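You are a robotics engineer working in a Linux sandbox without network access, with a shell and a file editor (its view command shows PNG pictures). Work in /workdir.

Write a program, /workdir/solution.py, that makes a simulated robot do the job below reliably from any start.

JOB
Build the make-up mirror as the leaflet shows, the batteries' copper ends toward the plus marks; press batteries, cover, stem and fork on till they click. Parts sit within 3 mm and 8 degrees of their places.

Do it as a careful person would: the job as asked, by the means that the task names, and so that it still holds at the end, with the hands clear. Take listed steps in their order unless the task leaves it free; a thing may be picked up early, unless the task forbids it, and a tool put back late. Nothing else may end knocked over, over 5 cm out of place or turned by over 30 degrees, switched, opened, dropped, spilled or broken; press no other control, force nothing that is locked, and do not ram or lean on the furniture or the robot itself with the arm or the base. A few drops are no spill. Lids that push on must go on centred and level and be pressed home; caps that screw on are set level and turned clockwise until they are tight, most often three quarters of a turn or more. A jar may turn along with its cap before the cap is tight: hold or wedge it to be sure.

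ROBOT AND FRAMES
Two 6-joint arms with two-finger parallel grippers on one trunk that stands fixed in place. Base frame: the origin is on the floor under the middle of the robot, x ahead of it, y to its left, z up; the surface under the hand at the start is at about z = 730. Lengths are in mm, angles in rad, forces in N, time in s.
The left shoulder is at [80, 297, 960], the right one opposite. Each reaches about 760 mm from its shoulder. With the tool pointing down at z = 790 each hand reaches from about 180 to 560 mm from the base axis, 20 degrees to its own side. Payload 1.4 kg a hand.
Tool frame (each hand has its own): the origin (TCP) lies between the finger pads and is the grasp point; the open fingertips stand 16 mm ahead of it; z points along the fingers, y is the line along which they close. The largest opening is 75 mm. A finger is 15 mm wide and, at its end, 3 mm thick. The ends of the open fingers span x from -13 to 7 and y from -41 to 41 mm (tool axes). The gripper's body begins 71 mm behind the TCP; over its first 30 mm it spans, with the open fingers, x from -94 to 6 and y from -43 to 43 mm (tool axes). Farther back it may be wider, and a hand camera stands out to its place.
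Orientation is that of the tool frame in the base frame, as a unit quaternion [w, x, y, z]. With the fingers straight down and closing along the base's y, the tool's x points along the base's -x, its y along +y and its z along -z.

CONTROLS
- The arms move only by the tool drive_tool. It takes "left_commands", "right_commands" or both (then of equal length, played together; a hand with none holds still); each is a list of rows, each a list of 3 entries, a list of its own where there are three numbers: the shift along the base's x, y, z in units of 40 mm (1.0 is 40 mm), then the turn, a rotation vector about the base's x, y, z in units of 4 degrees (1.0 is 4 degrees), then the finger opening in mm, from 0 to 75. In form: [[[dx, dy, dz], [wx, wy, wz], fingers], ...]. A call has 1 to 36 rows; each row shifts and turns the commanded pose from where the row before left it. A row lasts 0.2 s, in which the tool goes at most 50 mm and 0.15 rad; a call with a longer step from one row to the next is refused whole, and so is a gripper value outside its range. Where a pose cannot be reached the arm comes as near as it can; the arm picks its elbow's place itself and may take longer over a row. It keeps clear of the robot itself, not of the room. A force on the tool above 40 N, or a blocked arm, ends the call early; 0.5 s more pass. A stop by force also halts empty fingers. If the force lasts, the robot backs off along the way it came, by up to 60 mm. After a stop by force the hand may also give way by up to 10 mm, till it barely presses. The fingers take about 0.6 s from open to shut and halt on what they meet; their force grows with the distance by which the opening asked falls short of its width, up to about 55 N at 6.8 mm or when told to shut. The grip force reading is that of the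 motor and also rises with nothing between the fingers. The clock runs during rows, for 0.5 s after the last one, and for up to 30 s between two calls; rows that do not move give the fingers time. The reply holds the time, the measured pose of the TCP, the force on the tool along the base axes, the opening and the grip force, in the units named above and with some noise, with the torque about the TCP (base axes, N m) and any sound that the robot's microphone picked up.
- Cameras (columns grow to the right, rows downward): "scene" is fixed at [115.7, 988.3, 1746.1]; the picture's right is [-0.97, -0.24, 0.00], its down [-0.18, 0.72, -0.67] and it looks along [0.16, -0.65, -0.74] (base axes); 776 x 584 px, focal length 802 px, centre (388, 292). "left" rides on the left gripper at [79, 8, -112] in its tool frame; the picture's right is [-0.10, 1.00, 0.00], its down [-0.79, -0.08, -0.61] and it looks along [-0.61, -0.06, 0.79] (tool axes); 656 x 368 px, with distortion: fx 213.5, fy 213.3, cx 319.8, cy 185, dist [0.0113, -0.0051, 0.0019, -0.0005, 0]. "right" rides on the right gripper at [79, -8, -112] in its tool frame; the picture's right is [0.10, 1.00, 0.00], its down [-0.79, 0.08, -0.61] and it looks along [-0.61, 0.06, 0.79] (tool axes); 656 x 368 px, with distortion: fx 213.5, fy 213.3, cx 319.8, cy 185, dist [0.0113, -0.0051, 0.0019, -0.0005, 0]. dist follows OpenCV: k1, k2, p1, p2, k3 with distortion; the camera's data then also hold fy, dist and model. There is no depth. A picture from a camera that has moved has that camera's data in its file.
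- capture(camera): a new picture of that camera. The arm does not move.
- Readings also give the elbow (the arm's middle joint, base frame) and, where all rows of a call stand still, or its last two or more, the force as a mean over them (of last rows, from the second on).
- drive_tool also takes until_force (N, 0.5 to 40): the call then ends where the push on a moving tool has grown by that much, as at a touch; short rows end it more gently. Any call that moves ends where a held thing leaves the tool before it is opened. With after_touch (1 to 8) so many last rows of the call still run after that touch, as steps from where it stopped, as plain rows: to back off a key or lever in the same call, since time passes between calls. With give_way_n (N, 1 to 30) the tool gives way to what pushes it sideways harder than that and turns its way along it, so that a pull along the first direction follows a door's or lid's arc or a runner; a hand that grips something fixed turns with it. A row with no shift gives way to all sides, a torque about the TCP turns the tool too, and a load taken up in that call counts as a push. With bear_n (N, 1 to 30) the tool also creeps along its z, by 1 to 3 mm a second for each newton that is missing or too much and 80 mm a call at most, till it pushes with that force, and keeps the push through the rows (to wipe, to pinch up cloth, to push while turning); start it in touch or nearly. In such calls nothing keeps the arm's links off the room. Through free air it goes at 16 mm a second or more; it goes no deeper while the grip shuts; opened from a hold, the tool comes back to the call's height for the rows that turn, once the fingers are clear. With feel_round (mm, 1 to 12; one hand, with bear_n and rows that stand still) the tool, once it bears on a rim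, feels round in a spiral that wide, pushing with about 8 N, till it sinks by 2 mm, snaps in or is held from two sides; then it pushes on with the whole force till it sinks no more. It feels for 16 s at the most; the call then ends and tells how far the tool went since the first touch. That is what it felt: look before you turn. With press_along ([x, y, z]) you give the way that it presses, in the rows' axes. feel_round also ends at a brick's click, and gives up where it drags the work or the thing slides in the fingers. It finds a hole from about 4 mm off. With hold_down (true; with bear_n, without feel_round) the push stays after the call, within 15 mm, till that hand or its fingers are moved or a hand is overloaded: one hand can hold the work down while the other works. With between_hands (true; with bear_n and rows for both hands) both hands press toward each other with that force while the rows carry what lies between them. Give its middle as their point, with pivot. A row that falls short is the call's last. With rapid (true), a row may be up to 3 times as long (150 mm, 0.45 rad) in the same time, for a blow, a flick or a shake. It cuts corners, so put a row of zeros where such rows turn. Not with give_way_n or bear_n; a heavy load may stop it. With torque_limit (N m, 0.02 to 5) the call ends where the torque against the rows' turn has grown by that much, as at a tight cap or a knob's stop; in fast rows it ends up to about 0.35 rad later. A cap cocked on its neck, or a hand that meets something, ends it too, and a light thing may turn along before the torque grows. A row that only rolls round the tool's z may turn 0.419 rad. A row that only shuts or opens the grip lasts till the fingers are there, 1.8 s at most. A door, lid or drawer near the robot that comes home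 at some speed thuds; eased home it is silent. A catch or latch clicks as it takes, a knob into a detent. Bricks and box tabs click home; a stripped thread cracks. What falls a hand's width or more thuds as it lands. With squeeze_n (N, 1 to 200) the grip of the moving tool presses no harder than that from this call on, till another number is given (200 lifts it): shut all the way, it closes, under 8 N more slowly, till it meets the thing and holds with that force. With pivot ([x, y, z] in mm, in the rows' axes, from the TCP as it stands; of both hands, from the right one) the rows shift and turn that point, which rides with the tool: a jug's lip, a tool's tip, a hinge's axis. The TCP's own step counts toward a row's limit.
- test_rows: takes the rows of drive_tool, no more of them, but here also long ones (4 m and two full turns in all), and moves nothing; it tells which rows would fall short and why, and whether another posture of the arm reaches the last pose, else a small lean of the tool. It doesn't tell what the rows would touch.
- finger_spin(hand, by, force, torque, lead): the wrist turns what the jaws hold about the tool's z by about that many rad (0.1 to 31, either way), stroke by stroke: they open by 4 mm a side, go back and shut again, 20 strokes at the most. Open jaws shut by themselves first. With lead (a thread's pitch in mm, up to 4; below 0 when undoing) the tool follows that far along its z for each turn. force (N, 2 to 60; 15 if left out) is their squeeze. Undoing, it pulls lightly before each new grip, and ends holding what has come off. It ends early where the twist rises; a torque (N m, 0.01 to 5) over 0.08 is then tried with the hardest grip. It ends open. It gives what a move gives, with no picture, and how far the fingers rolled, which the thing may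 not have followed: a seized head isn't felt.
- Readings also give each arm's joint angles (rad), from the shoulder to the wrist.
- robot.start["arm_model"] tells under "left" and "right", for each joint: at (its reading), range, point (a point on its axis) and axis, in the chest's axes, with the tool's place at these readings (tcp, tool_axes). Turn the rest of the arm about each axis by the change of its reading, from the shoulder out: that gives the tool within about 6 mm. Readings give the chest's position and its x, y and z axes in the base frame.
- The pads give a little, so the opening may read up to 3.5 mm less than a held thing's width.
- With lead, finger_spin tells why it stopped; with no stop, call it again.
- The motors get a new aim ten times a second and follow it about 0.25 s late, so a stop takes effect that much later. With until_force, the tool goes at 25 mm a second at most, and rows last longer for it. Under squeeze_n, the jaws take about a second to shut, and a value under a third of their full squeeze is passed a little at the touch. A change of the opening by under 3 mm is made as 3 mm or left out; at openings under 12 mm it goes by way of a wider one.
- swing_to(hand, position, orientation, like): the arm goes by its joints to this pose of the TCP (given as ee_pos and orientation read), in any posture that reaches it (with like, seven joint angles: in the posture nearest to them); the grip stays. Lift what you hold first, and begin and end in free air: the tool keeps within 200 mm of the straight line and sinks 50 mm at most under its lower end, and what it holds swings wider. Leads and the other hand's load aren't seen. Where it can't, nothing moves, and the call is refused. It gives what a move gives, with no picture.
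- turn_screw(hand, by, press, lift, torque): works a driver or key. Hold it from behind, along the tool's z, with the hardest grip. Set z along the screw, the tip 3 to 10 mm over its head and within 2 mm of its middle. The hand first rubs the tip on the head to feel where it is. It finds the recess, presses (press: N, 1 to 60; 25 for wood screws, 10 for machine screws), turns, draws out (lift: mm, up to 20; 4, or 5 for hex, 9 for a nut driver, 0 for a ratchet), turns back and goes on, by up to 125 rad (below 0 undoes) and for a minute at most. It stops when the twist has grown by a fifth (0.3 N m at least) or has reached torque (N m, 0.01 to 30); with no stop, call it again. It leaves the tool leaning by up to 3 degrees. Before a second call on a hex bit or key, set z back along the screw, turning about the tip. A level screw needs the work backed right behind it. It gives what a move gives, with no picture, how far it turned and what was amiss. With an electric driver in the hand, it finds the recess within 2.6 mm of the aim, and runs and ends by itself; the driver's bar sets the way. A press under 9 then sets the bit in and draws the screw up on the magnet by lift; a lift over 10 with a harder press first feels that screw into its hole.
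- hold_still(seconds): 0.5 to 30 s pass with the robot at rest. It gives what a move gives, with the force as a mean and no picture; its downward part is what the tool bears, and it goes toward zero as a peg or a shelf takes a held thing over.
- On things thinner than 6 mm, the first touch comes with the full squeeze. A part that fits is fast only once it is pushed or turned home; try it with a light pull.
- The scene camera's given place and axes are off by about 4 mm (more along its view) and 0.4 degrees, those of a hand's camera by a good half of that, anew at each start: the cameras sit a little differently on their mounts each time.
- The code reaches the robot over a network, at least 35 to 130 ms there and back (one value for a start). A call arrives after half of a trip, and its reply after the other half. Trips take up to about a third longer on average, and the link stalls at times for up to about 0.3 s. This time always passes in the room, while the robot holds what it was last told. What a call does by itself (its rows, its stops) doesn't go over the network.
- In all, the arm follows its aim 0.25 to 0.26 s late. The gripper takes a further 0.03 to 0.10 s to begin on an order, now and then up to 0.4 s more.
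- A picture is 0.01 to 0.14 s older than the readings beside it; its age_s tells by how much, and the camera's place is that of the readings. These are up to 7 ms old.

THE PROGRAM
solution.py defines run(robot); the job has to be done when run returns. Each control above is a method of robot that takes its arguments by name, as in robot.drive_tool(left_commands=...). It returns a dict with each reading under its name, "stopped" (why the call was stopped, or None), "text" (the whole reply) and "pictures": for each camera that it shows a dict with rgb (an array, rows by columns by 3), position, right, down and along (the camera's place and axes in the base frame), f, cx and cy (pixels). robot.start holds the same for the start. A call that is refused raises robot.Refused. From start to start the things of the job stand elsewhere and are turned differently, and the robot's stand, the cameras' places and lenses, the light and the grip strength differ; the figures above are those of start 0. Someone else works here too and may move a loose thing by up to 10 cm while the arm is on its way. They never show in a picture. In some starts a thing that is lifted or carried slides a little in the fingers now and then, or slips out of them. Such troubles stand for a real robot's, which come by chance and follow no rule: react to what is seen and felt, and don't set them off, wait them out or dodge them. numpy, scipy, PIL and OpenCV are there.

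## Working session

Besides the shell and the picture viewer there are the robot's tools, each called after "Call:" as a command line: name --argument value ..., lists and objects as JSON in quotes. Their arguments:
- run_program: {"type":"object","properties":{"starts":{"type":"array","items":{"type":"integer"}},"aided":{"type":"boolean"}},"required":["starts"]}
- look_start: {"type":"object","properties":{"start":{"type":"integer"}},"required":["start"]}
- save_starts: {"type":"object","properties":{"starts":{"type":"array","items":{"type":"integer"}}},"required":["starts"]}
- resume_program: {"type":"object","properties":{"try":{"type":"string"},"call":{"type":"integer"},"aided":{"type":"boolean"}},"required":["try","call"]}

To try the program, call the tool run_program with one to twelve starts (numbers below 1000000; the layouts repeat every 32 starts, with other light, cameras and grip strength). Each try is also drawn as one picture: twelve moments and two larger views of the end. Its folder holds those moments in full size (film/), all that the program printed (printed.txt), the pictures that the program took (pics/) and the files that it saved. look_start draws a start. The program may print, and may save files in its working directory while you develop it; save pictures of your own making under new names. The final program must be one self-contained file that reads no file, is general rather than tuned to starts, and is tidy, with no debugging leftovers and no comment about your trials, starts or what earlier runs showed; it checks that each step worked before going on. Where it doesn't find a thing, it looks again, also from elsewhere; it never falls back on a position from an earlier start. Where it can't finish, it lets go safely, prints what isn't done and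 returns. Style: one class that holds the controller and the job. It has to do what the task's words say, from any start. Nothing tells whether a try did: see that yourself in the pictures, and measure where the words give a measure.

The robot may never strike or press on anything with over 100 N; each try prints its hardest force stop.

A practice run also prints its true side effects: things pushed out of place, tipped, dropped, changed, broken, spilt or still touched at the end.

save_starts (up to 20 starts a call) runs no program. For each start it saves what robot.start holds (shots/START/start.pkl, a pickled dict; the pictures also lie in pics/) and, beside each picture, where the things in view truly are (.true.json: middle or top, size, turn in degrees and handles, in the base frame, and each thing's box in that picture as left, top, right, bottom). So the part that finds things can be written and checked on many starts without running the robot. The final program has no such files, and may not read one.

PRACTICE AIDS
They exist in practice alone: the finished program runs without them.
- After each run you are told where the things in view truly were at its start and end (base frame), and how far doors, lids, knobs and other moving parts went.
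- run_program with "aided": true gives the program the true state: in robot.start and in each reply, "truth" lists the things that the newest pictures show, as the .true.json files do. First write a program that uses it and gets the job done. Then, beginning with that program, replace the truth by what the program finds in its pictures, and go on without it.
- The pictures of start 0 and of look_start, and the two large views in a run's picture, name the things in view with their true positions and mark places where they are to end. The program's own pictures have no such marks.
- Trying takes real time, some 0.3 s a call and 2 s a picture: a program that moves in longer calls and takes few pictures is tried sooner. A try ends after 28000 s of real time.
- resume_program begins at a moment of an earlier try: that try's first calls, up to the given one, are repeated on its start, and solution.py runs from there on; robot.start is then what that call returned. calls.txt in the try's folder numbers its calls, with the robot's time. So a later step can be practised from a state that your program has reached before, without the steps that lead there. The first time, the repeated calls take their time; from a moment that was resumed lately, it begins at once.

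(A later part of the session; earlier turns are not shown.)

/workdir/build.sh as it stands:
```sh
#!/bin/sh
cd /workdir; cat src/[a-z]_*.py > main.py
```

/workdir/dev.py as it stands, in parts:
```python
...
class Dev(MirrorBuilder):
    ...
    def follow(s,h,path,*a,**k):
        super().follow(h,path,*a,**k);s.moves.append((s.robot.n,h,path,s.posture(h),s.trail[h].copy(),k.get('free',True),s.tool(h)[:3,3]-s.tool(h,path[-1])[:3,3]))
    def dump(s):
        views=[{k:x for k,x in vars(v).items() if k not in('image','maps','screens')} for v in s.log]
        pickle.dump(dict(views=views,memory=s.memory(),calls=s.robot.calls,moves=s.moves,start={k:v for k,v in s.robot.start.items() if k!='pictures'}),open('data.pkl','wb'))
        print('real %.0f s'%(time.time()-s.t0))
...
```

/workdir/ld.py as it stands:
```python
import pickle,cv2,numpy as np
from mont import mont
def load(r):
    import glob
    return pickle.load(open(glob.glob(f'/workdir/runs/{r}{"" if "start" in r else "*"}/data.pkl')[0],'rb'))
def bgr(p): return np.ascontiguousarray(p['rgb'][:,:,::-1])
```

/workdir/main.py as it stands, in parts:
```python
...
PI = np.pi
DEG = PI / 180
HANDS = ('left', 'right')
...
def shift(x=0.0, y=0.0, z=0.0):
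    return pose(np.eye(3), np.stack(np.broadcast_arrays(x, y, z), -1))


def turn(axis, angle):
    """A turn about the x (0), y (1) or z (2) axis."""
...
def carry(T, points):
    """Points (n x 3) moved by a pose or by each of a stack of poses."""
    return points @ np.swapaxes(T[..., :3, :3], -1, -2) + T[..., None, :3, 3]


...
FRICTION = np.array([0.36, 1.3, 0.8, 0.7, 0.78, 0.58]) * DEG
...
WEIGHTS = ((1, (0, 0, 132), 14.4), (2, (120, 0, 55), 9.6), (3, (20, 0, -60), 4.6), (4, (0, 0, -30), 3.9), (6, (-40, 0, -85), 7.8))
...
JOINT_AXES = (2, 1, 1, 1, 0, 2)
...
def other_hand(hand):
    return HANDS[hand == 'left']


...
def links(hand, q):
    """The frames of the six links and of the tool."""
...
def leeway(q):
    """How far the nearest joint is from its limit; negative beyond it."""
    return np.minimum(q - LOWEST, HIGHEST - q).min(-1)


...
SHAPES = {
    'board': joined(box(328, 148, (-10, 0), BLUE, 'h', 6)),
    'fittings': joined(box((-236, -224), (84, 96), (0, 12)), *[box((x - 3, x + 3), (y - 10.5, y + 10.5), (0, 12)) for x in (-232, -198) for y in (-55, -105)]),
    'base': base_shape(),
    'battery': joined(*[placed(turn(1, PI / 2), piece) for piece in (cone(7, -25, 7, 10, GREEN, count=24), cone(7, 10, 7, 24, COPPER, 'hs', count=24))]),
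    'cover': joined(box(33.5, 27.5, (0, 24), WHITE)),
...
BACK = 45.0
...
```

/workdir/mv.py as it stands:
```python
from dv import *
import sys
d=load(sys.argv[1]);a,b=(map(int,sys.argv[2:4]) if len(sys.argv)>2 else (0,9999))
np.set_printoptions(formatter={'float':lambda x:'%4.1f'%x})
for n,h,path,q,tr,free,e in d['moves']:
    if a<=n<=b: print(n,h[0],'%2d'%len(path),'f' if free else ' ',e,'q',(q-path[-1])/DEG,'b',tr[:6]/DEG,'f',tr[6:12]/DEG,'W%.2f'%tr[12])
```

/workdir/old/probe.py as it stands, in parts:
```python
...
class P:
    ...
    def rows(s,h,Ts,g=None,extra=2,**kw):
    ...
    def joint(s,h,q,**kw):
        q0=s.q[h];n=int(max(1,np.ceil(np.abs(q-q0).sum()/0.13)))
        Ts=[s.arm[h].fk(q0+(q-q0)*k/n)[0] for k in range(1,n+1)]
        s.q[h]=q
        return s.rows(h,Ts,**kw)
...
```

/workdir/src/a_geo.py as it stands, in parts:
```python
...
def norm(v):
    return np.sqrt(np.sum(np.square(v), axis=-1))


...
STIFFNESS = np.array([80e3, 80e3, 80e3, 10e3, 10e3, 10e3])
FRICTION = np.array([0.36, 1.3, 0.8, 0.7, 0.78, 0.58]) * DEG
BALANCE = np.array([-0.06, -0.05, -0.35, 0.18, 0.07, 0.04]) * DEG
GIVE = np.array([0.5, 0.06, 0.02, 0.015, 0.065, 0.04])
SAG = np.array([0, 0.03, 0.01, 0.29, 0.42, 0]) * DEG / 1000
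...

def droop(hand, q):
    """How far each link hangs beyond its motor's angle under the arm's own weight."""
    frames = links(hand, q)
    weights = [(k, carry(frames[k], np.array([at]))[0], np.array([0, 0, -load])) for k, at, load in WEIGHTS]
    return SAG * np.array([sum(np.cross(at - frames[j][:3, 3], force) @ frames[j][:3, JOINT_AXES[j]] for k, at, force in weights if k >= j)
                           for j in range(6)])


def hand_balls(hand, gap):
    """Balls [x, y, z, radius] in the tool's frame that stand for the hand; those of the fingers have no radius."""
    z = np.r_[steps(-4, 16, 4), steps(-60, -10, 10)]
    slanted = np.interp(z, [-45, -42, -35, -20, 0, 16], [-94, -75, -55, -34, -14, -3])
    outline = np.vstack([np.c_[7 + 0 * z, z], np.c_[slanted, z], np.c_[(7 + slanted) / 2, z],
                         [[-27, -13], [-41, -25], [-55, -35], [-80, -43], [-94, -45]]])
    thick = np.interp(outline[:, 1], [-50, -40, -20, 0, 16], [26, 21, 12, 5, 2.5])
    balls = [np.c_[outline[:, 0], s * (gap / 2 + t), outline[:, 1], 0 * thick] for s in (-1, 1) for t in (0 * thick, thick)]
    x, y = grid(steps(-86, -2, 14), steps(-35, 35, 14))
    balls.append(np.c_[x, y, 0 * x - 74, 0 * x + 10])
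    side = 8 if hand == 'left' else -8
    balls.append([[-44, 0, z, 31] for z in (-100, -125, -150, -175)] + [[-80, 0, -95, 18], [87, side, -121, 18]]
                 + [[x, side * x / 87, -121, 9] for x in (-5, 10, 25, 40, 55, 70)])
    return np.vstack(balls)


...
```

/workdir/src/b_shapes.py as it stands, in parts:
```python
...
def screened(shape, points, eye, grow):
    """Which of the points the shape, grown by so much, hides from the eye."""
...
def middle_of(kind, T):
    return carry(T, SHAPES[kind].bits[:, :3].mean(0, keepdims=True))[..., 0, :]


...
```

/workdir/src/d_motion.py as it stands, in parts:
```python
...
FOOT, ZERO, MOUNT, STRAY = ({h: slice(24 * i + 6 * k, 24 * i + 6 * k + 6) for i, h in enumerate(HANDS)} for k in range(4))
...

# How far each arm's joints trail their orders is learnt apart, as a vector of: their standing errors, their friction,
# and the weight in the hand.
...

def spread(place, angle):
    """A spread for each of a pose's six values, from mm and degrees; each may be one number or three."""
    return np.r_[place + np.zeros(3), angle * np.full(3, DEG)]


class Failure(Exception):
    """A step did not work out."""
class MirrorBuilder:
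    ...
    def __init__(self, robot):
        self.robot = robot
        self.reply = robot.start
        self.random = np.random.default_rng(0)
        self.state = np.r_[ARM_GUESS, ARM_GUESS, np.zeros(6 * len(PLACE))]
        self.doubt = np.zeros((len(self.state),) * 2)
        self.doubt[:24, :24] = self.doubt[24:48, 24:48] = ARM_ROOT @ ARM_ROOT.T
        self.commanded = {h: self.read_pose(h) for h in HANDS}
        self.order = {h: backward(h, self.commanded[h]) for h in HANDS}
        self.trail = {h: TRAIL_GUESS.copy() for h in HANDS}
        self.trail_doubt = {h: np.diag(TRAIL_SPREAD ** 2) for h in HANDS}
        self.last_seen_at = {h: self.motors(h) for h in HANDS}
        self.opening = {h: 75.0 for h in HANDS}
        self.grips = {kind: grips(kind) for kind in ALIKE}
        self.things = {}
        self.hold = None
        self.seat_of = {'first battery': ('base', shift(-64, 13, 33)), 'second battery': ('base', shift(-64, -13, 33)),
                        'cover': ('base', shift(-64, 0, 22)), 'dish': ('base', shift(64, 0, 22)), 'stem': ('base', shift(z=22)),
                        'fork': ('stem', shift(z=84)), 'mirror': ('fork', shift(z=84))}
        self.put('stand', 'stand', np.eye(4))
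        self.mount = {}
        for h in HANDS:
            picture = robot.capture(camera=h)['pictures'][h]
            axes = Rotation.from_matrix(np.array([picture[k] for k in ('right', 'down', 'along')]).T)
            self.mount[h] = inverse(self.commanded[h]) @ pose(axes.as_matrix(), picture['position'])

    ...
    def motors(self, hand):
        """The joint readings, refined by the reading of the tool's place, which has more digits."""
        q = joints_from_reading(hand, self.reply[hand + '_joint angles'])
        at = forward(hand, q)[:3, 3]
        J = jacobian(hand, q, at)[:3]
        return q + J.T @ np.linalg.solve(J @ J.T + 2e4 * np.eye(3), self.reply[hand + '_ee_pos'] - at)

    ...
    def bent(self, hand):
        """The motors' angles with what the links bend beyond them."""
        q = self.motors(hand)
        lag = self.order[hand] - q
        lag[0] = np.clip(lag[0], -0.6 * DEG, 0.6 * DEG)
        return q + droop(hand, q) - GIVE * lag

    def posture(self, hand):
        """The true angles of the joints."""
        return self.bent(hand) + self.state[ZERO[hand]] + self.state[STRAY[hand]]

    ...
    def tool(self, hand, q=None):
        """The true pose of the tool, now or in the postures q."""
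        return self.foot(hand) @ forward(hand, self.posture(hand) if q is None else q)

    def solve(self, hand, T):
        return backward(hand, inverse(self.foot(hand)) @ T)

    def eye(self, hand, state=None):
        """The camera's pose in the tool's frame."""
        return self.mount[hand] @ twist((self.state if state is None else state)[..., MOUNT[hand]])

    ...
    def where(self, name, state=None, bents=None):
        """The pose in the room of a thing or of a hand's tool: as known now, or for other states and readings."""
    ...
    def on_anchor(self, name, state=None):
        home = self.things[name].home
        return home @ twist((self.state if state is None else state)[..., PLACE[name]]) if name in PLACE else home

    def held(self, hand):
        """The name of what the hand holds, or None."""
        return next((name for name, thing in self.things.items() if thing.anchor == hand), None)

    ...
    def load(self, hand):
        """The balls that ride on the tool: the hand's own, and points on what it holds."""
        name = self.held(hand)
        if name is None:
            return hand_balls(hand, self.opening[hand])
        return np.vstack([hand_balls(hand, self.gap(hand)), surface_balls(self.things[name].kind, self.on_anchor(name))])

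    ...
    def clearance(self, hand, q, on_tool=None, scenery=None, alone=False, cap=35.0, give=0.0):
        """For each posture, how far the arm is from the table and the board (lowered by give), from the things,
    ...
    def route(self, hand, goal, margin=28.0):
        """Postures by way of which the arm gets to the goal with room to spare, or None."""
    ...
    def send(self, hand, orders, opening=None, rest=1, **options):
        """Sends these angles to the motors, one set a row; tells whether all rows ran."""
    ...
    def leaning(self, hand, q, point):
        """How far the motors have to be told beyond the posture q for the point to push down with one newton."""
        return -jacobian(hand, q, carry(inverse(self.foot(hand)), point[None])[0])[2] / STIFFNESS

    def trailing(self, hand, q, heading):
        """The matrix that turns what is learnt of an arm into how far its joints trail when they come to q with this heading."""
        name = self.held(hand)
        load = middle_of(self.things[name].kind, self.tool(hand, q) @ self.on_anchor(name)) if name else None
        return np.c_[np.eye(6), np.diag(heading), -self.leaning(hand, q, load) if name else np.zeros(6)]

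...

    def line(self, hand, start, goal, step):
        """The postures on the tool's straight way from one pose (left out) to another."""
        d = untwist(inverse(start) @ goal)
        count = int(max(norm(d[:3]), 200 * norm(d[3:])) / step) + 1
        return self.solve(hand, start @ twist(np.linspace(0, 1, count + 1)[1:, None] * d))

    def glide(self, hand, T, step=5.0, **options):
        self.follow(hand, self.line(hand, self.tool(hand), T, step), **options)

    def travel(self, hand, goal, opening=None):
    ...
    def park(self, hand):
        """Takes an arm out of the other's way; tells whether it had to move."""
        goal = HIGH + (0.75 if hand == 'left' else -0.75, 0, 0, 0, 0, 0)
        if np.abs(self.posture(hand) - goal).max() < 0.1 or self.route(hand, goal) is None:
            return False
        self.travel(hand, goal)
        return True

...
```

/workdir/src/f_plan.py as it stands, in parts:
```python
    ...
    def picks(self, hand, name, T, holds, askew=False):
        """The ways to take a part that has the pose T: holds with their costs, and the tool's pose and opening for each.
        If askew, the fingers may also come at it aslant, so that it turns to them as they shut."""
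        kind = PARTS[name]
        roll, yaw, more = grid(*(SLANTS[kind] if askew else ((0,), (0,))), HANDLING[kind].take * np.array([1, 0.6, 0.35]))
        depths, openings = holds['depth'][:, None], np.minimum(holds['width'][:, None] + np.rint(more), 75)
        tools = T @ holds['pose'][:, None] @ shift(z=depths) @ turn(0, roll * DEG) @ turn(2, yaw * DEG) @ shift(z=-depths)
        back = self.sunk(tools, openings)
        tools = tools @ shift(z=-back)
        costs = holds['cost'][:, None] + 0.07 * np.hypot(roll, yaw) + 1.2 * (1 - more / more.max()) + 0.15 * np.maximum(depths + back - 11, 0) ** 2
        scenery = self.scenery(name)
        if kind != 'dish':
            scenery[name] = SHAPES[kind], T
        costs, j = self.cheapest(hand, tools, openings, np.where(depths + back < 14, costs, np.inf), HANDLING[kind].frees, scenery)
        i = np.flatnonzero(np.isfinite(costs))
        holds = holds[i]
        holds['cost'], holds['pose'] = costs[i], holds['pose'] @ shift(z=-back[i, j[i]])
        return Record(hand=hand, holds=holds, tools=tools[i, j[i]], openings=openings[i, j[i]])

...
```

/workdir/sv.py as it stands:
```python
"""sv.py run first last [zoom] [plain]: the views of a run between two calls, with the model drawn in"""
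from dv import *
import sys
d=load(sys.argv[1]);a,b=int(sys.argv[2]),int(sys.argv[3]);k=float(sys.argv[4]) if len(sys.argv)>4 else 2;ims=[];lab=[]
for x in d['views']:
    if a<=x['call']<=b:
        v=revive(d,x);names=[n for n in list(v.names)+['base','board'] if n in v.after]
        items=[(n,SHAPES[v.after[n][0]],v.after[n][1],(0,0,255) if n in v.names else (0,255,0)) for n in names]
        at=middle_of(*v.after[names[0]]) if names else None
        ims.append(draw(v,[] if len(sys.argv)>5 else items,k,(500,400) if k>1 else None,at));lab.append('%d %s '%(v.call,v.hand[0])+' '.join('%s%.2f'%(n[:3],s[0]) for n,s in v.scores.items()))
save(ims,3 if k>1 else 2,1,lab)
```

```bash
cd /workdir && python3 mv.py 021; python3 sv.py 021 63 70 2
```

```text
3 r 21 f [-1.6 -1.6  5.0] q [-0.3 -0.7 -0.4  0.0 -0.3  0.1] b [ 0.1  0.3 -0.2  0.2  0.1  0.0] f [ 0.4  1.1  0.9  0.7  0.8  0.6] W0.00
4 l  8 f [ 0.0 -0.9 -1.5] q [-0.0  0.5 -0.2  0.1 -0.2 -0.1] b [-0.0 -0.3 -0.2  0.1  0.1  0.1] f [ 0.5  1.2  0.8  0.7  0.8  0.6] W0.00
6 l 15 f [-2.7 -1.3  3.9] q [-0.2 -1.0 -0.0  0.3  0.7  0.1] b [ 0.0  0.2 -0.2  0.0 -0.3  0.0] f [ 0.6  0.8  0.8  0.8  0.5  0.7] W0.00
7 r 15 f [-2.6  1.2 -1.4] q [ 0.2  0.3  0.0  0.3  0.5  0.1] b [-0.0  0.1 -0.2  0.0 -0.2 -0.0] f [ 0.4  1.0  0.9  0.6  0.6  0.6] W0.00
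9 r 16 f [ 0.5 -0.9 -3.7] q [-0.3  0.2  0.2 -0.2  0.7  0.2] b [ 0.1  0.0 -0.3  0.1 -0.5 -0.1] f [ 0.5  0.9  0.9  0.6  0.9  0.5] W0.00
11 r  7 f [ 1.3  0.3  2.5] q [-0.1  0.2 -0.6  0.5 -0.3 -0.1] b [ 0.2 -0.0 -0.0 -0.1 -0.4 -0.0] f [ 0.4  1.0  1.0  0.7  1.0  0.6] W0.00
13 r  9 f [ 0.1 -0.4 -0.9] q [-0.0  0.2 -0.0 -0.0 -0.1  0.1] b [ 0.2 -0.1 -0.0 -0.1 -0.4 -0.1] f [ 0.4  0.9  1.0  0.7  1.1  0.5] W0.00
15 r 14 f [-0.2  0.2  1.8] q [ 0.1 -0.3 -0.1  0.2 -0.1  0.1] b [ 0.1 -0.0 -0.0 -0.1 -0.3 -0.1] f [ 0.5  1.0  1.0  0.6  1.1  0.6] W0.00
17 r 11 f [-0.7  1.7 -2.7] q [ 0.5 -0.5  0.7 -1.1 -0.4 -0.6] b [ 0.0  0.2 -0.3  0.3 -0.2 -0.0] f [ 0.6  0.8  0.8  0.3  1.3  0.4] W0.00
19 r  7 f [ 0.3 -1.0 -0.4] q [ 0.0  0.2 -0.4  0.7 -0.6  0.2] b [-0.0  0.1 -0.2  0.1  0.1 -0.0] f [ 0.5  0.9  0.8  0.5  1.0  0.5] W0.00
21 r 10 f [-1.4 -0.2 -1.4] q [ 0.2 -0.0  0.0  0.3 -0.4  0.2] b [-0.1  0.1 -0.2 -0.1  0.3 -0.1] f [ 0.5  0.9  0.8  0.5  0.8  0.6] W0.00
23 r 22 f [ 0.9  0.5 -0.7] q [ 0.2 -0.1  0.3 -0.3 -0.0 -0.3] b [-0.2  0.2 -0.3  0.1  0.3  0.0] f [ 0.5  0.8  0.9  0.6  0.8  0.7] W0.00
24 l 16 f [-0.8  0.1 -1.5] q [-0.2  0.2  0.0  0.1  0.2  0.1] b [ 0.1  0.1 -0.3 -0.0 -0.4 -0.0] f [ 0.6  0.7  0.8  0.8  0.6  0.7] W0.00
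26 l 13 f [-1.0  1.5  0.3] q [ 0.3 -0.2  0.1  0.1  0.2 -0.3] b [-0.0  0.2 -0.3 -0.1 -0.4  0.1] f [ 0.5  0.8  0.8  0.8  0.7  0.5] W0.00
28 l 11 f [ 1.6 -0.7  2.4] q [ 0.0 -0.0 -0.3  0.2 -0.7 -0.1] b [-0.0  0.2 -0.2 -0.2 -0.1  0.1] f [ 0.4  0.8  0.9  0.7  1.0  0.6] W0.00
30 l 12 f [-0.5 -1.3 -1.7] q [ 0.6  0.7  0.5 -0.1  0.0 -0.7] b [-0.1 -0.1 -0.3 -0.1 -0.1  0.3] f [ 0.4  0.5  0.8  0.7  1.0  0.3] W0.00
33 l 39 f [ 1.9 -0.9  1.3] q [-0.6 -0.0 -0.2 -0.3  0.2  0.9] b [ 0.1 -0.0 -0.2 -0.0 -0.2  0.2] f [ 0.2  0.5  0.8  0.6  1.1  0.5] W0.00
35 l 12 f [ 0.1  3.5  1.9] q [ 0.8 -0.3 -0.3  0.5 -0.1  0.0] b [-0.0  0.1 -0.1 -0.2 -0.2  0.2] f [ 0.3  0.4  0.9  0.7  1.1  0.5] W0.00
37 l  8 f [ 0.7  1.7  2.0] q [ 0.3 -0.3 -0.1  0.1  0.1  0.2] b [-0.1  0.2 -0.1 -0.3 -0.2  0.1] f [ 0.3  0.6  0.8  0.7  1.1  0.4] W0.00
39 l 26 f [ 5.1 -1.6  4.4] q [-0.0 -0.5 -0.3 -0.6  0.1 -0.4] b [-0.1  0.4  0.0 -0.0 -0.2  0.2] f [ 0.4  0.7  0.8  0.5  1.1  0.6] W0.00
41 l  6 f [-1.1  0.6  1.4] q [-0.0 -0.5  0.6 -0.2  0.1  0.1] b [-0.1  0.5 -0.2  0.0 -0.2  0.2] f [ 0.4  0.8  0.6  0.5  1.1  0.6] W0.00
43 l  6   [-1.4 -1.1  0.1] q [-0.1  0.4 -0.8  1.0 -0.2 -0.1] b [-0.1  0.5 -0.2  0.0 -0.2  0.2] f [ 0.4  0.8  0.6  0.5  1.1  0.6] W0.00
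46 l  4 f [-3.4  1.5 -10.6] q [ 0.0  1.8 -0.7  0.4  0.0  0.0] b [-0.1 -0.1 -0.0 -0.1 -0.2  0.2] f [ 0.4  1.4  0.5  0.4  1.1  0.6] W0.62
48 l 24 f [ 1.6  1.6  0.8] q [ 0.2  0.0 -0.2  0.1  0.3 -0.0] b [-0.2 -0.2 -0.0 -0.1 -0.3  0.2] f [ 0.4  1.5  0.5  0.4  1.0  0.6] W0.22
50 l  3 f [-1.3 -0.5  0.0] q [-0.2 -0.2  0.3 -0.1  0.1  0.2] b [-0.2 -0.1 -0.1 -0.1 -0.3  0.2] f [ 0.4  1.5  0.5  0.4  1.0  0.6] W0.24
52 l  2   [-1.7  0.6 -1.3] q [-0.0 -0.1  0.6 -0.4 -0.1  0.1] b [-0.2 -0.1 -0.1 -0.1 -0.3  0.2] f [ 0.4  1.5  0.5  0.4  1.0  0.6] W0.24
53 l  5   [-2.6  0.7  9.7] q [-0.2 -1.4 -0.1  1.8  0.2  0.2] b [-0.2 -0.1 -0.1 -0.1 -0.3  0.2] f [ 0.4  1.5  0.5  0.4  1.0  0.6] W0.24
55 l  3   [-0.9 -1.4  0.3] q [-0.1 -0.2  0.2 -0.2 -0.4  0.1] b [-0.2 -0.1 -0.1 -0.1 -0.3  0.2] f [ 0.4  1.5  0.5  0.4  1.0  0.6] W0.24
56 l  6   [-0.7 -1.4  6.0] q [-0.3 -0.8 -0.3  1.0  0.1  0.1] b [-0.2 -0.1 -0.1 -0.1 -0.3  0.2] f [ 0.4  1.5  0.5  0.4  1.0  0.6] W0.24
62 l 10 f [ 0.3  0.8 -0.4] q [ 0.1 -0.0  0.1 -0.1  0.1 -0.2] b [-0.2 -0.1 -0.1 -0.1 -0.3  0.2] f [ 0.4  1.5  0.5  0.4  1.0  0.6] W0.20
64 l 19 f [ 2.6 -0.5  2.4] q [ 0.0 -0.8 -0.1  0.2  0.1  0.3] b [-0.2  0.2 -0.1 -0.1 -0.3  0.1] f [ 0.4  1.3  0.5  0.5  1.0  0.4] W0.35
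```

View /workdir/v/a.png

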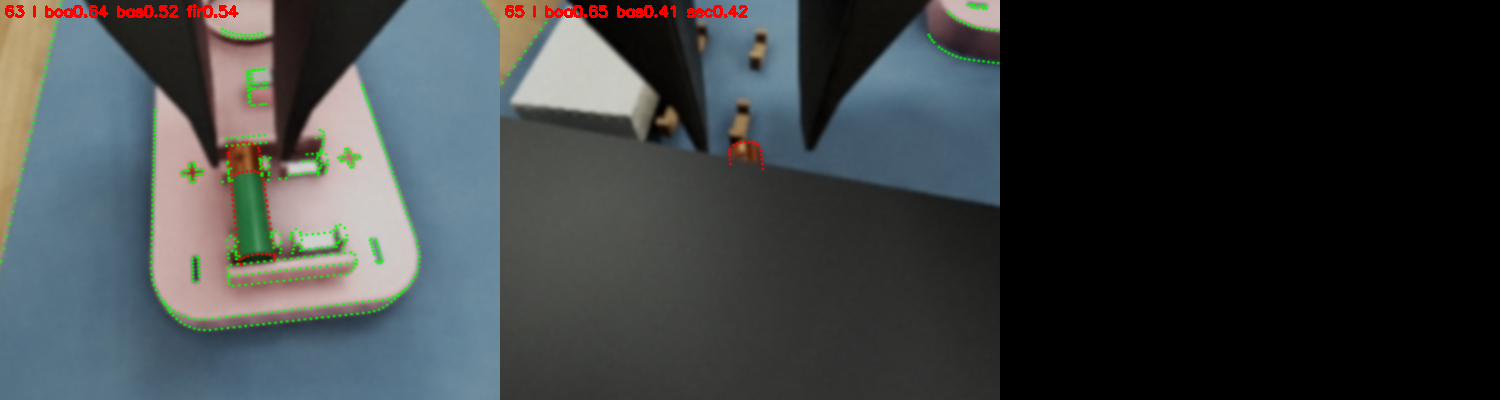

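```bash
cd /workdir && cp solution.py s_job.py && cat > solution.py <<'EOF'
import sys; sys.path.insert(0,'/workdir')
from dev import *
def run(robot):
    s=Dev(robot);rng=np.random.default_rng(1);rows=[]
    for h,sg in (('left',1),('right',-1)):
        s.park(other_hand(h));k=0
        while k<12:
            T=shift(rng.uniform(230,560),sg*rng.uniform(0,350),rng.uniform(900,940))@turn(2,rng.uniform(-1.5,1.5))@turn(1,PI-rng.uniform(-.2,1.0))@turn(2,rng.uniform(-1.5,1.5))
            q0=s.solve(h,T)
            if leeway(q0)<0.1 or s.clearance(h,q0[None])[0]<30 or not s.route(h,q0): continue
            k+=1;s.travel(h,q0);sign=rng.choice([-1,1],6)
            for d in (1,-1,1,-1):
                o=s.order[h];step=d*sign*(2*FRICTION+1.5*DEG)
                s.send(h,[o+step-d*sign*x*DEG for x in (1.4,.7,0)])
                rows.append((h,s.motors(h),s.order[h].copy(),d*sign))
    pickle.dump(rows,open('data.pkl','wb'))
EOF
```

```text
(no output)
```

Call:
run_program --starts '[34,39,44]' --aided true

```text
start 34: the program ran to its end; ended at 233 s after 124 calls; force stops 0; side effects: none; picture: runs/022_start34/film.png
truly, at the start (base frame, mm): earring dish middle [262.0, -217.0, 752.0], turned 79.0 degrees; round mirror middle [445.0, -153.0, 799.0], turned -89.0 degrees; battery middle [209.0, 253.0, 747.0], turned 17.0 degrees; battery middle [468.0, 133.0, 747.0], turned 41.0 degrees; battery cover middle [260.0, 339.0, 752.0], turned -176.0 degrees; mirror stem middle [385.0, -149.0, 754.0], turned 70.0 degrees; mirror fork middle [487.0, 316.0, 749.0], turned -15.0 degrees; mirror base middle [375.0, 70.0, 758.0], turned -89.0 degrees; blue work board middle [355.0, 70.0, 766.0], turned -89.0 degrees
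truly, at the end (base frame, mm): earring dish middle [262.0, -217.0, 752.0], turned 79.0 degrees; round mirror middle [445.0, -153.0, 799.0], turned -89.0 degrees; battery middle [209.0, 253.0, 747.0], turned 17.0 degrees; battery cover middle [260.0, 339.0, 752.0], turned -176.0 degrees; mirror stem middle [385.0, -149.0, 754.0], turned 70.0 degrees; mirror fork middle [487.0, 316.0, 749.0], turned -15.0 degrees

start 39: the program ran to its end; ended at 242 s after 124 calls; force stops 0; side effects: none; picture: runs/022_start39/film.png
truly, at the start (base frame, mm): earring dish middle [471.0, -295.0, 752.0], turned 22.0 degrees; round mirror middle [567.0, -257.0, 799.0], turned -84.0 degrees; battery middle [529.0, 173.0, 747.0], turned 61.0 degrees; battery middle [561.0, 27.0, 747.0], turned 67.0 degrees; battery cover middle [265.0, 192.0, 749.0], turned -4.0 degrees; mirror stem middle [431.0, -235.0, 754.0], turned -5.0 degrees; mirror fork middle [323.0, 68.0, 749.0], turned -5.0 degrees; mirror base middle [477.0, -40.0, 758.0], turned -84.0 degrees; blue work board middle [457.0, -42.0, 766.0], turned -84.0 degrees
truly, at the end (base frame, mm): earring dish middle [471.0, -295.0, 752.0], turned 22.0 degrees; round mirror middle [567.0, -257.0, 799.0], turned -84.0 degrees; battery middle [529.0, 173.0, 747.0], turned 61.0 degrees; battery middle [561.0, 27.0, 747.0], turned 67.0 degrees; battery cover middle [265.0, 192.0, 749.0], turned -4.0 degrees; mirror stem middle [431.0, -235.0, 754.0], turned -5.0 degrees; mirror fork middle [323.0, 68.0, 749.0], turned -5.0 degrees; blue work board middle [457.0, -42.0, 766.0], turned -84.0 degrees; mirror base middle [477.0, -40.0, 758.0], turned -84.0 degrees

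start 44: the program ran to its end; ended at 232 s after 124 calls; force stops 0; side effects: none; picture: runs/022_start44/film.png
truly, at the start (base frame, mm): earring dish middle [401.0, -348.0, 752.0], turned -70.0 degrees; round mirror middle [621.0, -259.0, 799.0], turned -87.0 degrees; battery middle [357.0, -3.0, 742.0], turned -148.0 degrees; battery middle [383.0, 107.0, 747.0], turned -164.0 degrees; battery cover middle [451.0, 273.0, 752.0], turned -108.0 degrees; mirror stem middle [556.0, -233.0, 754.0], turned 102.0 degrees; mirror fork middle [575.0, 210.0, 751.0], turned -67.0 degrees
truly, at the end (base frame, mm): earring dish middle [401.0, -348.0, 752.0], turned -70.0 degrees; round mirror middle [621.0, -259.0, 799.0], turned -87.0 degrees; battery middle [357.0, -3.0, 742.0], turned -148.0 degrees; battery middle [383.0, 107.0, 747.0], turned -164.0 degrees; battery cover middle [451.0, 273.0, 752.0], turned -108.0 degrees; mirror stem middle [556.0, -233.0, 754.0], turned 102.0 degrees; mirror fork middle [575.0, 210.0, 751.0], turned -67.0 degrees; blue work board middle [524.0, -39.0, 766.0], turned -87.0 degrees; mirror base middle [544.0, -38.0, 758.0], turned -87.0 degrees
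```

```bash
cd /workdir && cat > t22.py <<'EOF'
from dv import *
def tau(hand,q):
    frames = links(hand, q)
    weights = [(k, carry(frames[k], np.array([at]))[0], np.array([0, 0, -load])) for k, at, load in WEIGHTS]
    return np.array([sum(np.cross(at - frames[j][:3, 3], force) @ frames[j][:3, JOINT_AXES[j]] for k, at, force in weights if k >= j) for j in range(6)])/1000
for j in range(6):
  for st in (34,39,44):
    R=load('022_start%d'%st)
    for h in HANDS:
        r=[x for x in R if x[0]==h];t=np.array([tau(h,x[1])[j] for x in r]);s=np.array([x[3][j] for x in r]);y=np.array([(x[2]-x[1])[j] for x in r])/DEG
        A=np.c_[1+0*s,s];c0=np.linalg.lstsq(A,y,rcond=None)[0];e0=(y-A@c0).std()
        A=np.c_[1+0*s,t,s,s*abs(t)];c=np.linalg.lstsq(A,y,rcond=None)[0];e=y-A@c
        g=e.reshape(-1,2,2);print('J%d'%(j+1),st,h[0],c0,'%.2f'%e0,'| tau %.1f..%.1f'%(t.min(),t.max()),np.array2string(c,precision=3),'%.2f'%e.std(),'rep %.2f'%((g[:,0]-g[:,1]).std()/1.41))
EOF
python3 t22.py
```

```text
J1 34 l [0.01 0.33] 0.16 | tau 0.0..0.0 [0.006 0.    0.328 0.   ] 0.16 rep 0.09
J1 34 r [0.08 0.3 ] 0.15 | tau 0.0..0.0 [0.08  0.    0.297 0.   ] 0.15 rep 0.13
J1 39 l [0.08 0.36] 0.18 | tau 0.0..0.0 [0.083 0.    0.361 0.   ] 0.18 rep 0.15
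J1 39 r [-0.01  0.29] 0.17 | tau 0.0..0.0 [-0.013  0.     0.29   0.   ] 0.17 rep 0.14
J1 44 l [-0.05  0.24] 0.16 | tau 0.0..0.0 [-0.051  0.     0.24   0.   ] 0.16 rep 0.15
J1 44 r [-0.03  0.38] 0.15 | tau 0.0..0.0 [-0.028  0.     0.381  0.   ] 0.15 rep 0.14
J2 34 l [0.07 0.97] 0.37 | tau 2.0..10.5 [ 0.562 -0.07   0.252  0.102] 0.19 rep 0.17
J2 34 r [0.1  0.98] 0.34 | tau 2.5..11.5 [ 0.215 -0.017  0.308  0.092] 0.25 rep 0.20
J2 39 l [-0.13  0.98] 0.33 | tau 2.1..10.6 [-0.132 -0.     0.266  0.1  ] 0.22 rep 0.21
J2 39 r [-0.19  0.99] 0.34 | tau 2.5..11.5 [ 0.222 -0.058  0.271  0.1  ] 0.20 rep 0.17
J2 44 l [-0.08  0.97] 0.28 | tau 2.1..10.5 [-0.031 -0.008  0.339  0.089] 0.17 rep 0.17
J2 44 r [-0.12  1.02] 0.32 | tau 2.5..11.5 [ 0.072 -0.027  0.291  0.1  ] 0.20 rep 0.22
J3 34 l [-0.26  0.72] 0.25 | tau 4.7..6.7 [-0.171 -0.015  0.167  0.097] 0.25 rep 0.24
J3 34 r [-0.37  0.81] 0.28 | tau 5.0..6.4 [-0.775  0.07   0.98  -0.029] 0.28 rep 0.18
J3 39 l [0.01 0.76] 0.30 | tau 4.7..6.6 [-0.419  0.076  0.513  0.044] 0.30 rep 0.28
J3 39 r [0.01 0.77] 0.31 | tau 5.0..6.4 [-0.637  0.112  1.156 -0.066] 0.30 rep 0.28
J3 44 l [-0.09  0.73] 0.24 | tau 4.7..6.6 [-0.09   0.001  0.177  0.097] 0.24 rep 0.18
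J3 44 r [-0.03  0.73] 0.22 | tau 5.0..6.4 [-0.801  0.133  0.847 -0.019] 0.21 rep 0.21
J4 34 l [-0.06  0.72] 0.24 | tau -0.3..1.6 [ 0.03  -0.166  0.585  0.232] 0.21 rep 0.21
J4 34 r [0.08 0.63] 0.29 | tau -0.1..1.3 [ 0.146 -0.09   0.434  0.297] 0.26 rep 0.20
J4 39 l [-0.16  0.73] 0.30 | tau -0.3..1.6 [-0.128 -0.048  0.534  0.338] 0.27 rep 0.22
J4 39 r [-0.12  0.72] 0.28 | tau -0.1..1.3 [-0.229  0.187  0.557  0.254] 0.25 rep 0.31
J4 44 l [-0.07  0.61] 0.25 | tau -0.3..1.6 [-0.033 -0.054  0.443  0.287] 0.22 rep 0.16
J4 44 r [-0.16  0.68] 0.21 | tau -0.1..1.3 [-0.097 -0.091  0.521  0.229] 0.18 rep 0.19
J5 34 l [0.02 0.77] 0.19 | tau -0.4..0.4 [ 0.013 -0.395  0.652  0.627] 0.15 rep 0.12
J5 34 r [-0.13  0.79] 0.22 | tau -0.5..0.5 [-0.123 -0.043  0.647  0.556] 0.20 rep 0.19
J5 39 l [-0.09  0.72] 0.19 | tau -0.4..0.4 [-0.091 -0.419  0.595  0.657] 0.15 rep 0.13
J5 39 r [0.   0.65] 0.18 | tau -0.5..0.5 [ 0.007 -0.198  0.503  0.596] 0.15 rep 0.13
J5 44 l [0.06 0.72] 0.18 | tau -0.4..0.4 [ 0.062 -0.089  0.579  0.759] 0.15 rep 0.14
J5 44 r [-0.05  0.75] 0.18 | tau -0.5..0.5 [-0.039 -0.213  0.632  0.478] 0.16 rep 0.17
J6 34 l [-0.07  0.6 ] 0.17 | tau -0.0..0.0 [-0.06  -5.477  0.59   1.805] 0.16 rep 0.15
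J6 34 r [-0.04  0.64] 0.18 | tau -0.0..0.0 [-0.035  2.309  0.685 -5.081] 0.18 rep 0.20
J6 39 l [-0.05  0.59] 0.19 | tau -0.0..0.0 [-0.046 -2.214  0.555  4.933] 0.18 rep 0.19
J6 39 r [-0.03  0.64] 0.17 | tau -0.0..0.0 [-0.039 -1.409  0.649 -0.852] 0.17 rep 0.20
J6 44 l [-0.   0.6] 0.16 | tau -0.0..0.0 [-0.01   3.677  0.584  2.802] 0.15 rep 0.11
J6 44 r [0.1  0.63] 0.20 | tau -0.0..0.0 [ 0.097  0.176  0.713 -8.353] 0.19 rep 0.22
```

```bash
cd /workdir
python3 - <<'EOF'
p='src/a_geo.py';t=open(p).read()
t=t.replace('''FRICTION = np.array([0.36, 1.3, 0.8, 0.7, 0.78, 0.58]) * DEG
BALANCE = np.array([-0.06, -0.05, -0.35, 0.18, 0.07, 0.04]) * DEG
''','''FRICTION = np.array([0.32, 0.29, 0.2, 0.52, 0.6, 0.62]) * DEG
LOAD_FRICTION = np.array([0, 0.097, 0.095, 0.27, 0.6, 0]) * DEG / 1000
''')
a=t.index("def droop(");b=t.index("def hand_balls")
t=t[:a]+'''def burden(hand, q):
    """The torque of the arm's own weight on each joint."""
    frames = links(hand, q)
    weights = [(k, carry(frames[k], np.array([at]))[0], np.array([0, 0, -load])) for k, at, load in WEIGHTS]
    return np.array([sum(np.cross(at - frames[j][:3, 3], force) @ frames[j][:3, JOINT_AXES[j]] for k, at, force in weights if k >= j)
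                     for j in range(6)])


'''+t[b:]
open(p,'w').write(t)

p='src/d_motion.py';t=open(p).read()
a=t.index("# How far each arm's joints trail");b=t.index("def spread(")
t=t[:a]+'''# What keeps each arm from its orders, beside friction, is learnt apart: a standing error of each joint and the weight in the hand.
TRAIL_SPREAD = np.r_[np.array([0.06, 0.2, 0.15, 0.12, 0.1, 0.06]) * DEG, 0]
TRAIL_NOISE = np.array([0.22, 0.22, 0.26, 0.22, 0.16, 0.17]) * DEG


'''+t[b:]
t=t.replace("TRAIL_GUESS.copy()","np.zeros(7)").replace("return q + droop(hand, q) - GIVE * lag","return q + SAG * burden(hand, q) - GIVE * lag")
a=t.index("    def trailing(self");b=t.index("    def line(self")
t=t[:a]+'''    def trailing(self, hand, q):
        """The matrix that turns what is learnt of an arm into how far its joints stay behind their orders in the posture q."""
        name = self.held(hand)
        load = middle_of(self.things[name].kind, self.tool(hand, q) @ self.on_anchor(name)) if name else None
        return np.c_[np.eye(6), -self.leaning(hand, q, load) if name else np.zeros(6)]

    def order_for(self, hand, q, heading):
        """What the motors have to be told for the joints to come to rest at q, each from the side that its heading gives."""
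        torques = burden(hand, q)
        friction = (FRICTION + LOAD_FRICTION * np.abs(torques)) * (1 + GIVE) * heading
        return q - self.state[ZERO[hand]] - self.state[STRAY[hand]] - SAG * torques + friction + self.trailing(hand, q) @ self.trail[hand]

    def follow(self, hand, path, opening=None, free=False, **options):
        """Follows the postures of a path. If it runs slowly through free air, it teaches how the joints trail."""
        start = turned = last = self.posture(hand)
        heading, orders = np.zeros(6), []
        for q in path:
            moves = np.abs(q - last) > 0.15 * DEG
            turned = np.where(moves & (np.sign(q - last) != heading), last, turned)
            heading, last = np.where(moves, np.sign(q - last), heading), np.where(moves, q, last)
            orders.append(self.order_for(hand, np.where(heading, q, start), heading))
        if not self.send(hand, orders, opening, **options):
            raise Failure('the %s arm was stopped: %s' % (hand, self.reply['stopped']))
        now, doubt = self.posture(hand), self.trail_doubt[hand]
        doubt += np.diag(np.square(TRAIL_SPREAD)) * min(0.01 + 0.3 * norm(now - start), 0.3)
        ran = free & ((now - turned) * heading > 0.25 * DEG) & ((last - turned) * heading > 0.5 * DEG)
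        H, error = self.trailing(hand, now)[ran], (path[-1] - now)[ran]
        cover = H @ doubt @ H.T + np.diag(TRAIL_NOISE[ran] ** 2)
        gain, limit = doubt @ H.T @ np.linalg.inv(cover), 2.5 * np.sqrt(np.diag(cover))
        self.trail[hand] += gain @ np.clip(error, -limit, limit)
        doubt -= gain @ H @ doubt

'''+t[b:]
t=t.replace('''    def glide(self, hand, T, step=5.0, **options):
        self.follow(hand, self.line(hand, self.tool(hand), T, step), **options)''','''    def glide(self, hand, T, step=5.0, free=True, **options):
        self.follow(hand, self.line(hand, self.tool(hand), T, step), free=free, **options)''')
open(p,'w').write(t)

p='src/f_plan.py';t=open(p).read()
t=t.replace('''        scenery = self.scenery(name)
        if kind != 'dish':''','''        eyes = (tools @ shift(z=-BACK / 2) @ self.eye(hand))[..., :3, 3]
        costs += 1.5 * screened(SHAPES['stand'], eyes.reshape(-1, 3), middle_of(kind, T), 8.0).reshape(costs.shape)
        scenery = self.scenery(name)
        if kind != 'dish':''')
open(p,'w').write(t)
t=open('dev.py').read().replace("k.get('free',True)","k.get('free',False)");open('dev.py','w').write(t)
t=open('mv.py').read().replace("'f',tr[6:12]/DEG,'W%.2f'%tr[12]","'W%.2f'%tr[6]");open('mv.py','w').write(t)
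EOF
grep -n "droop\|BALANCE" src/*.py; cp s_job.py solution.py; ./build.sh
```

```text
(no output)
```

Call:
run_program --starts '[34]' --aided true

```text
start 34: the program ran to its end; ended at 389 s after 235 calls; force stops 0; side effects: mirror head was dropped, not set down; mirror fork was dropped, not set down; picture: runs/023_start34/film.png
truly, at the start (base frame, mm): earring dish middle [262.0, -217.0, 752.0], turned 79.0 degrees; round mirror middle [445.0, -153.0, 799.0], turned -89.0 degrees; battery middle [209.0, 253.0, 747.0], turned 17.0 degrees; battery middle [468.0, 133.0, 747.0], turned 41.0 degrees; battery cover middle [260.0, 339.0, 752.0], turned -176.0 degrees; mirror stem middle [385.0, -149.0, 754.0], turned 70.0 degrees; mirror fork middle [487.0, 316.0, 749.0], turned -15.0 degrees; mirror base middle [375.0, 70.0, 758.0], turned -89.0 degrees; blue work board middle [355.0, 70.0, 766.0], turned -89.0 degrees
truly, at the end (base frame, mm): earring dish middle [423.0, -39.0, 774.0], turned -160.0 degrees; round mirror middle [526.0, -17.0, 762.0], turned -84.0 degrees; battery cover middle [413.0, 88.0, 774.0], turned 95.0 degrees; mirror stem middle [419.0, 24.0, 812.0], turned 96.0 degrees; mirror fork middle [574.0, 53.0, 743.0], turned 82.0 degrees; mirror base middle [419.0, 24.0, 758.0], turned -85.0 degrees; blue work board middle [355.0, 70.0, 766.0], turned -89.0 degrees; make-up mirror leaflet middle [727.0, 23.0, 863.0], turned -88.0 degrees
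1.1  1.8 -0.  -0.3 -0.4]
  W 0.94
# 173 hover fork t=299
   peck [0 0] [ 1.   1.6 24.9  0.5 -0.3  0.3] -> [ 2.8  4.9 10.9  1.6 -1.2  0.5]
   board 0.00/0 base 0.00/0 fork 0.37/372 [ 2.7  4.4 10.8  1.6 -1.2 -0.1]
   peck [0 0] [ 0.5  3.5 26.5  0.6 -0.6  0.4] -> [ 3.1  5.6 11.2  2.  -1.1  0.7]
   board 0.00/0 base 0.00/0 fork 0.34/372 [ 3.   5.4 11.1  2.  -1.1  0.4]
   peck [0 0] [ 4.   2.7 26.8  0.8 -0.9  0.2] -> [ 4.6  6.5 12.7  2.1 -1.3  0.5]
   board 0.00/0 base 0.00/0 fork 0.38/372 [ 4.6  6.4 12.6  2.  -1.3  0.2]
   peck [0 0] [ 2.2  2.9 27.4  0.7 -0.8  0.3] -> [ 4.2  6.2 12.1  1.9 -1.4  0.4]
   board 0.00/0 base 0.00/0 fork 0.38/359 [ 4.2  6.1 12.   1.7 -1.4  0.2]
   peck [0 0] [ 2.5  3.  28.2  0.6 -0.9  0.3] -> [ 2.8  5.9 11.1  1.7 -0.6  0.3]
   board 0.00/0 base 0.00/0 fork 0.40/295 [ 2.8  5.9 11.1  1.7 -0.6  0.2]
   peck [0 0] [ 2.5  2.9 26.7  0.8 -0.6  0.2] -> [ 3.3  6.3 11.5  1.8 -1.5  0.7]
   board 0.00/0 base 0.00/0 fork 0.40/295 [ 3.3  6.3 11.5  1.7 -1.5  0.6]
   peck [0 0] [ 1.   2.6 27.3  0.6 -0.4  0.3] -> [ 2.8  5.8 10.8  1.6 -1.3  0.5]
   board 0.00/0 base 0.00/0 fork 0.39/295 [ 2.8  5.8 10.7  1.6 -1.3  0.4]
   peck [0 0] [ 2.7  3.6 27.4  0.7 -0.9  0.4] -> [ 3.1  7.2 11.   1.8 -0.8  0.3]
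   board 0.00/0 base 0.00/0 fork 0.39/294 [ 3.1  7.2 11.   1.8 -0.9  0.2]
   TEXT 202 ["left hand out of reach, approached as far as the arm can: row 1 (row 1: the arm would meet the robot's body; short by 14.0 mm and 0.07 rad)"] None
   TEXT 203 ["left hand out of reach, approached as far as the arm can: row 1 (row 1: the arm would meet the robot's body; short by 19.0 mm and 0.087 rad)"] None
   TEXT 204 ["left hand out of reach, approached as far as the arm can: row 1 (row 1: the arm would meet the robot's body; short by 24.0 mm and 0.105 rad)"] None
  snap False [46.9 82.6  3.5 13.1 -5.8  7.4] [-2.6, 5.9, -4.6]
   TEXT 207 ['left hand out of reach, approached as far as the arm can: row 3 (row 3: joint 4 at its end (1 is at the shoulder); short by 22.0 mm and 0.122 rad)'] None
   board 0.00/0 base 0.00/0 fork 0.03/177 [46.9 82.6  3.5 13.1 -5.8  7.4]
# 208 done fork t=340
mirror right cost 0.7 True 14.0
   gap 13.7 of 14.0 [ 0.8  0.6  0.6 -0.4  0.4  0.2]
  W 1.47
# 227 hover mirror t=380
   peck [0 0] [-3.7 -7.5 31.1 -0.4 -0.1 -0.1] -> [-0.2 -1.3 -0.7 -0.4 -0.1 -0.2]
   board 0.73/124 base 0.02/137 mirro 0.49/73 [-0.4 -1.3 -0.8 -0.4  0.  -0.2]
   board 0.73/132 base 0.02/113 mirro 0.23/228 [-0.4 -1.3 -0.8 -0.4  0.  -0.2]
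# 235 done mirror t=389
real 490 s
```

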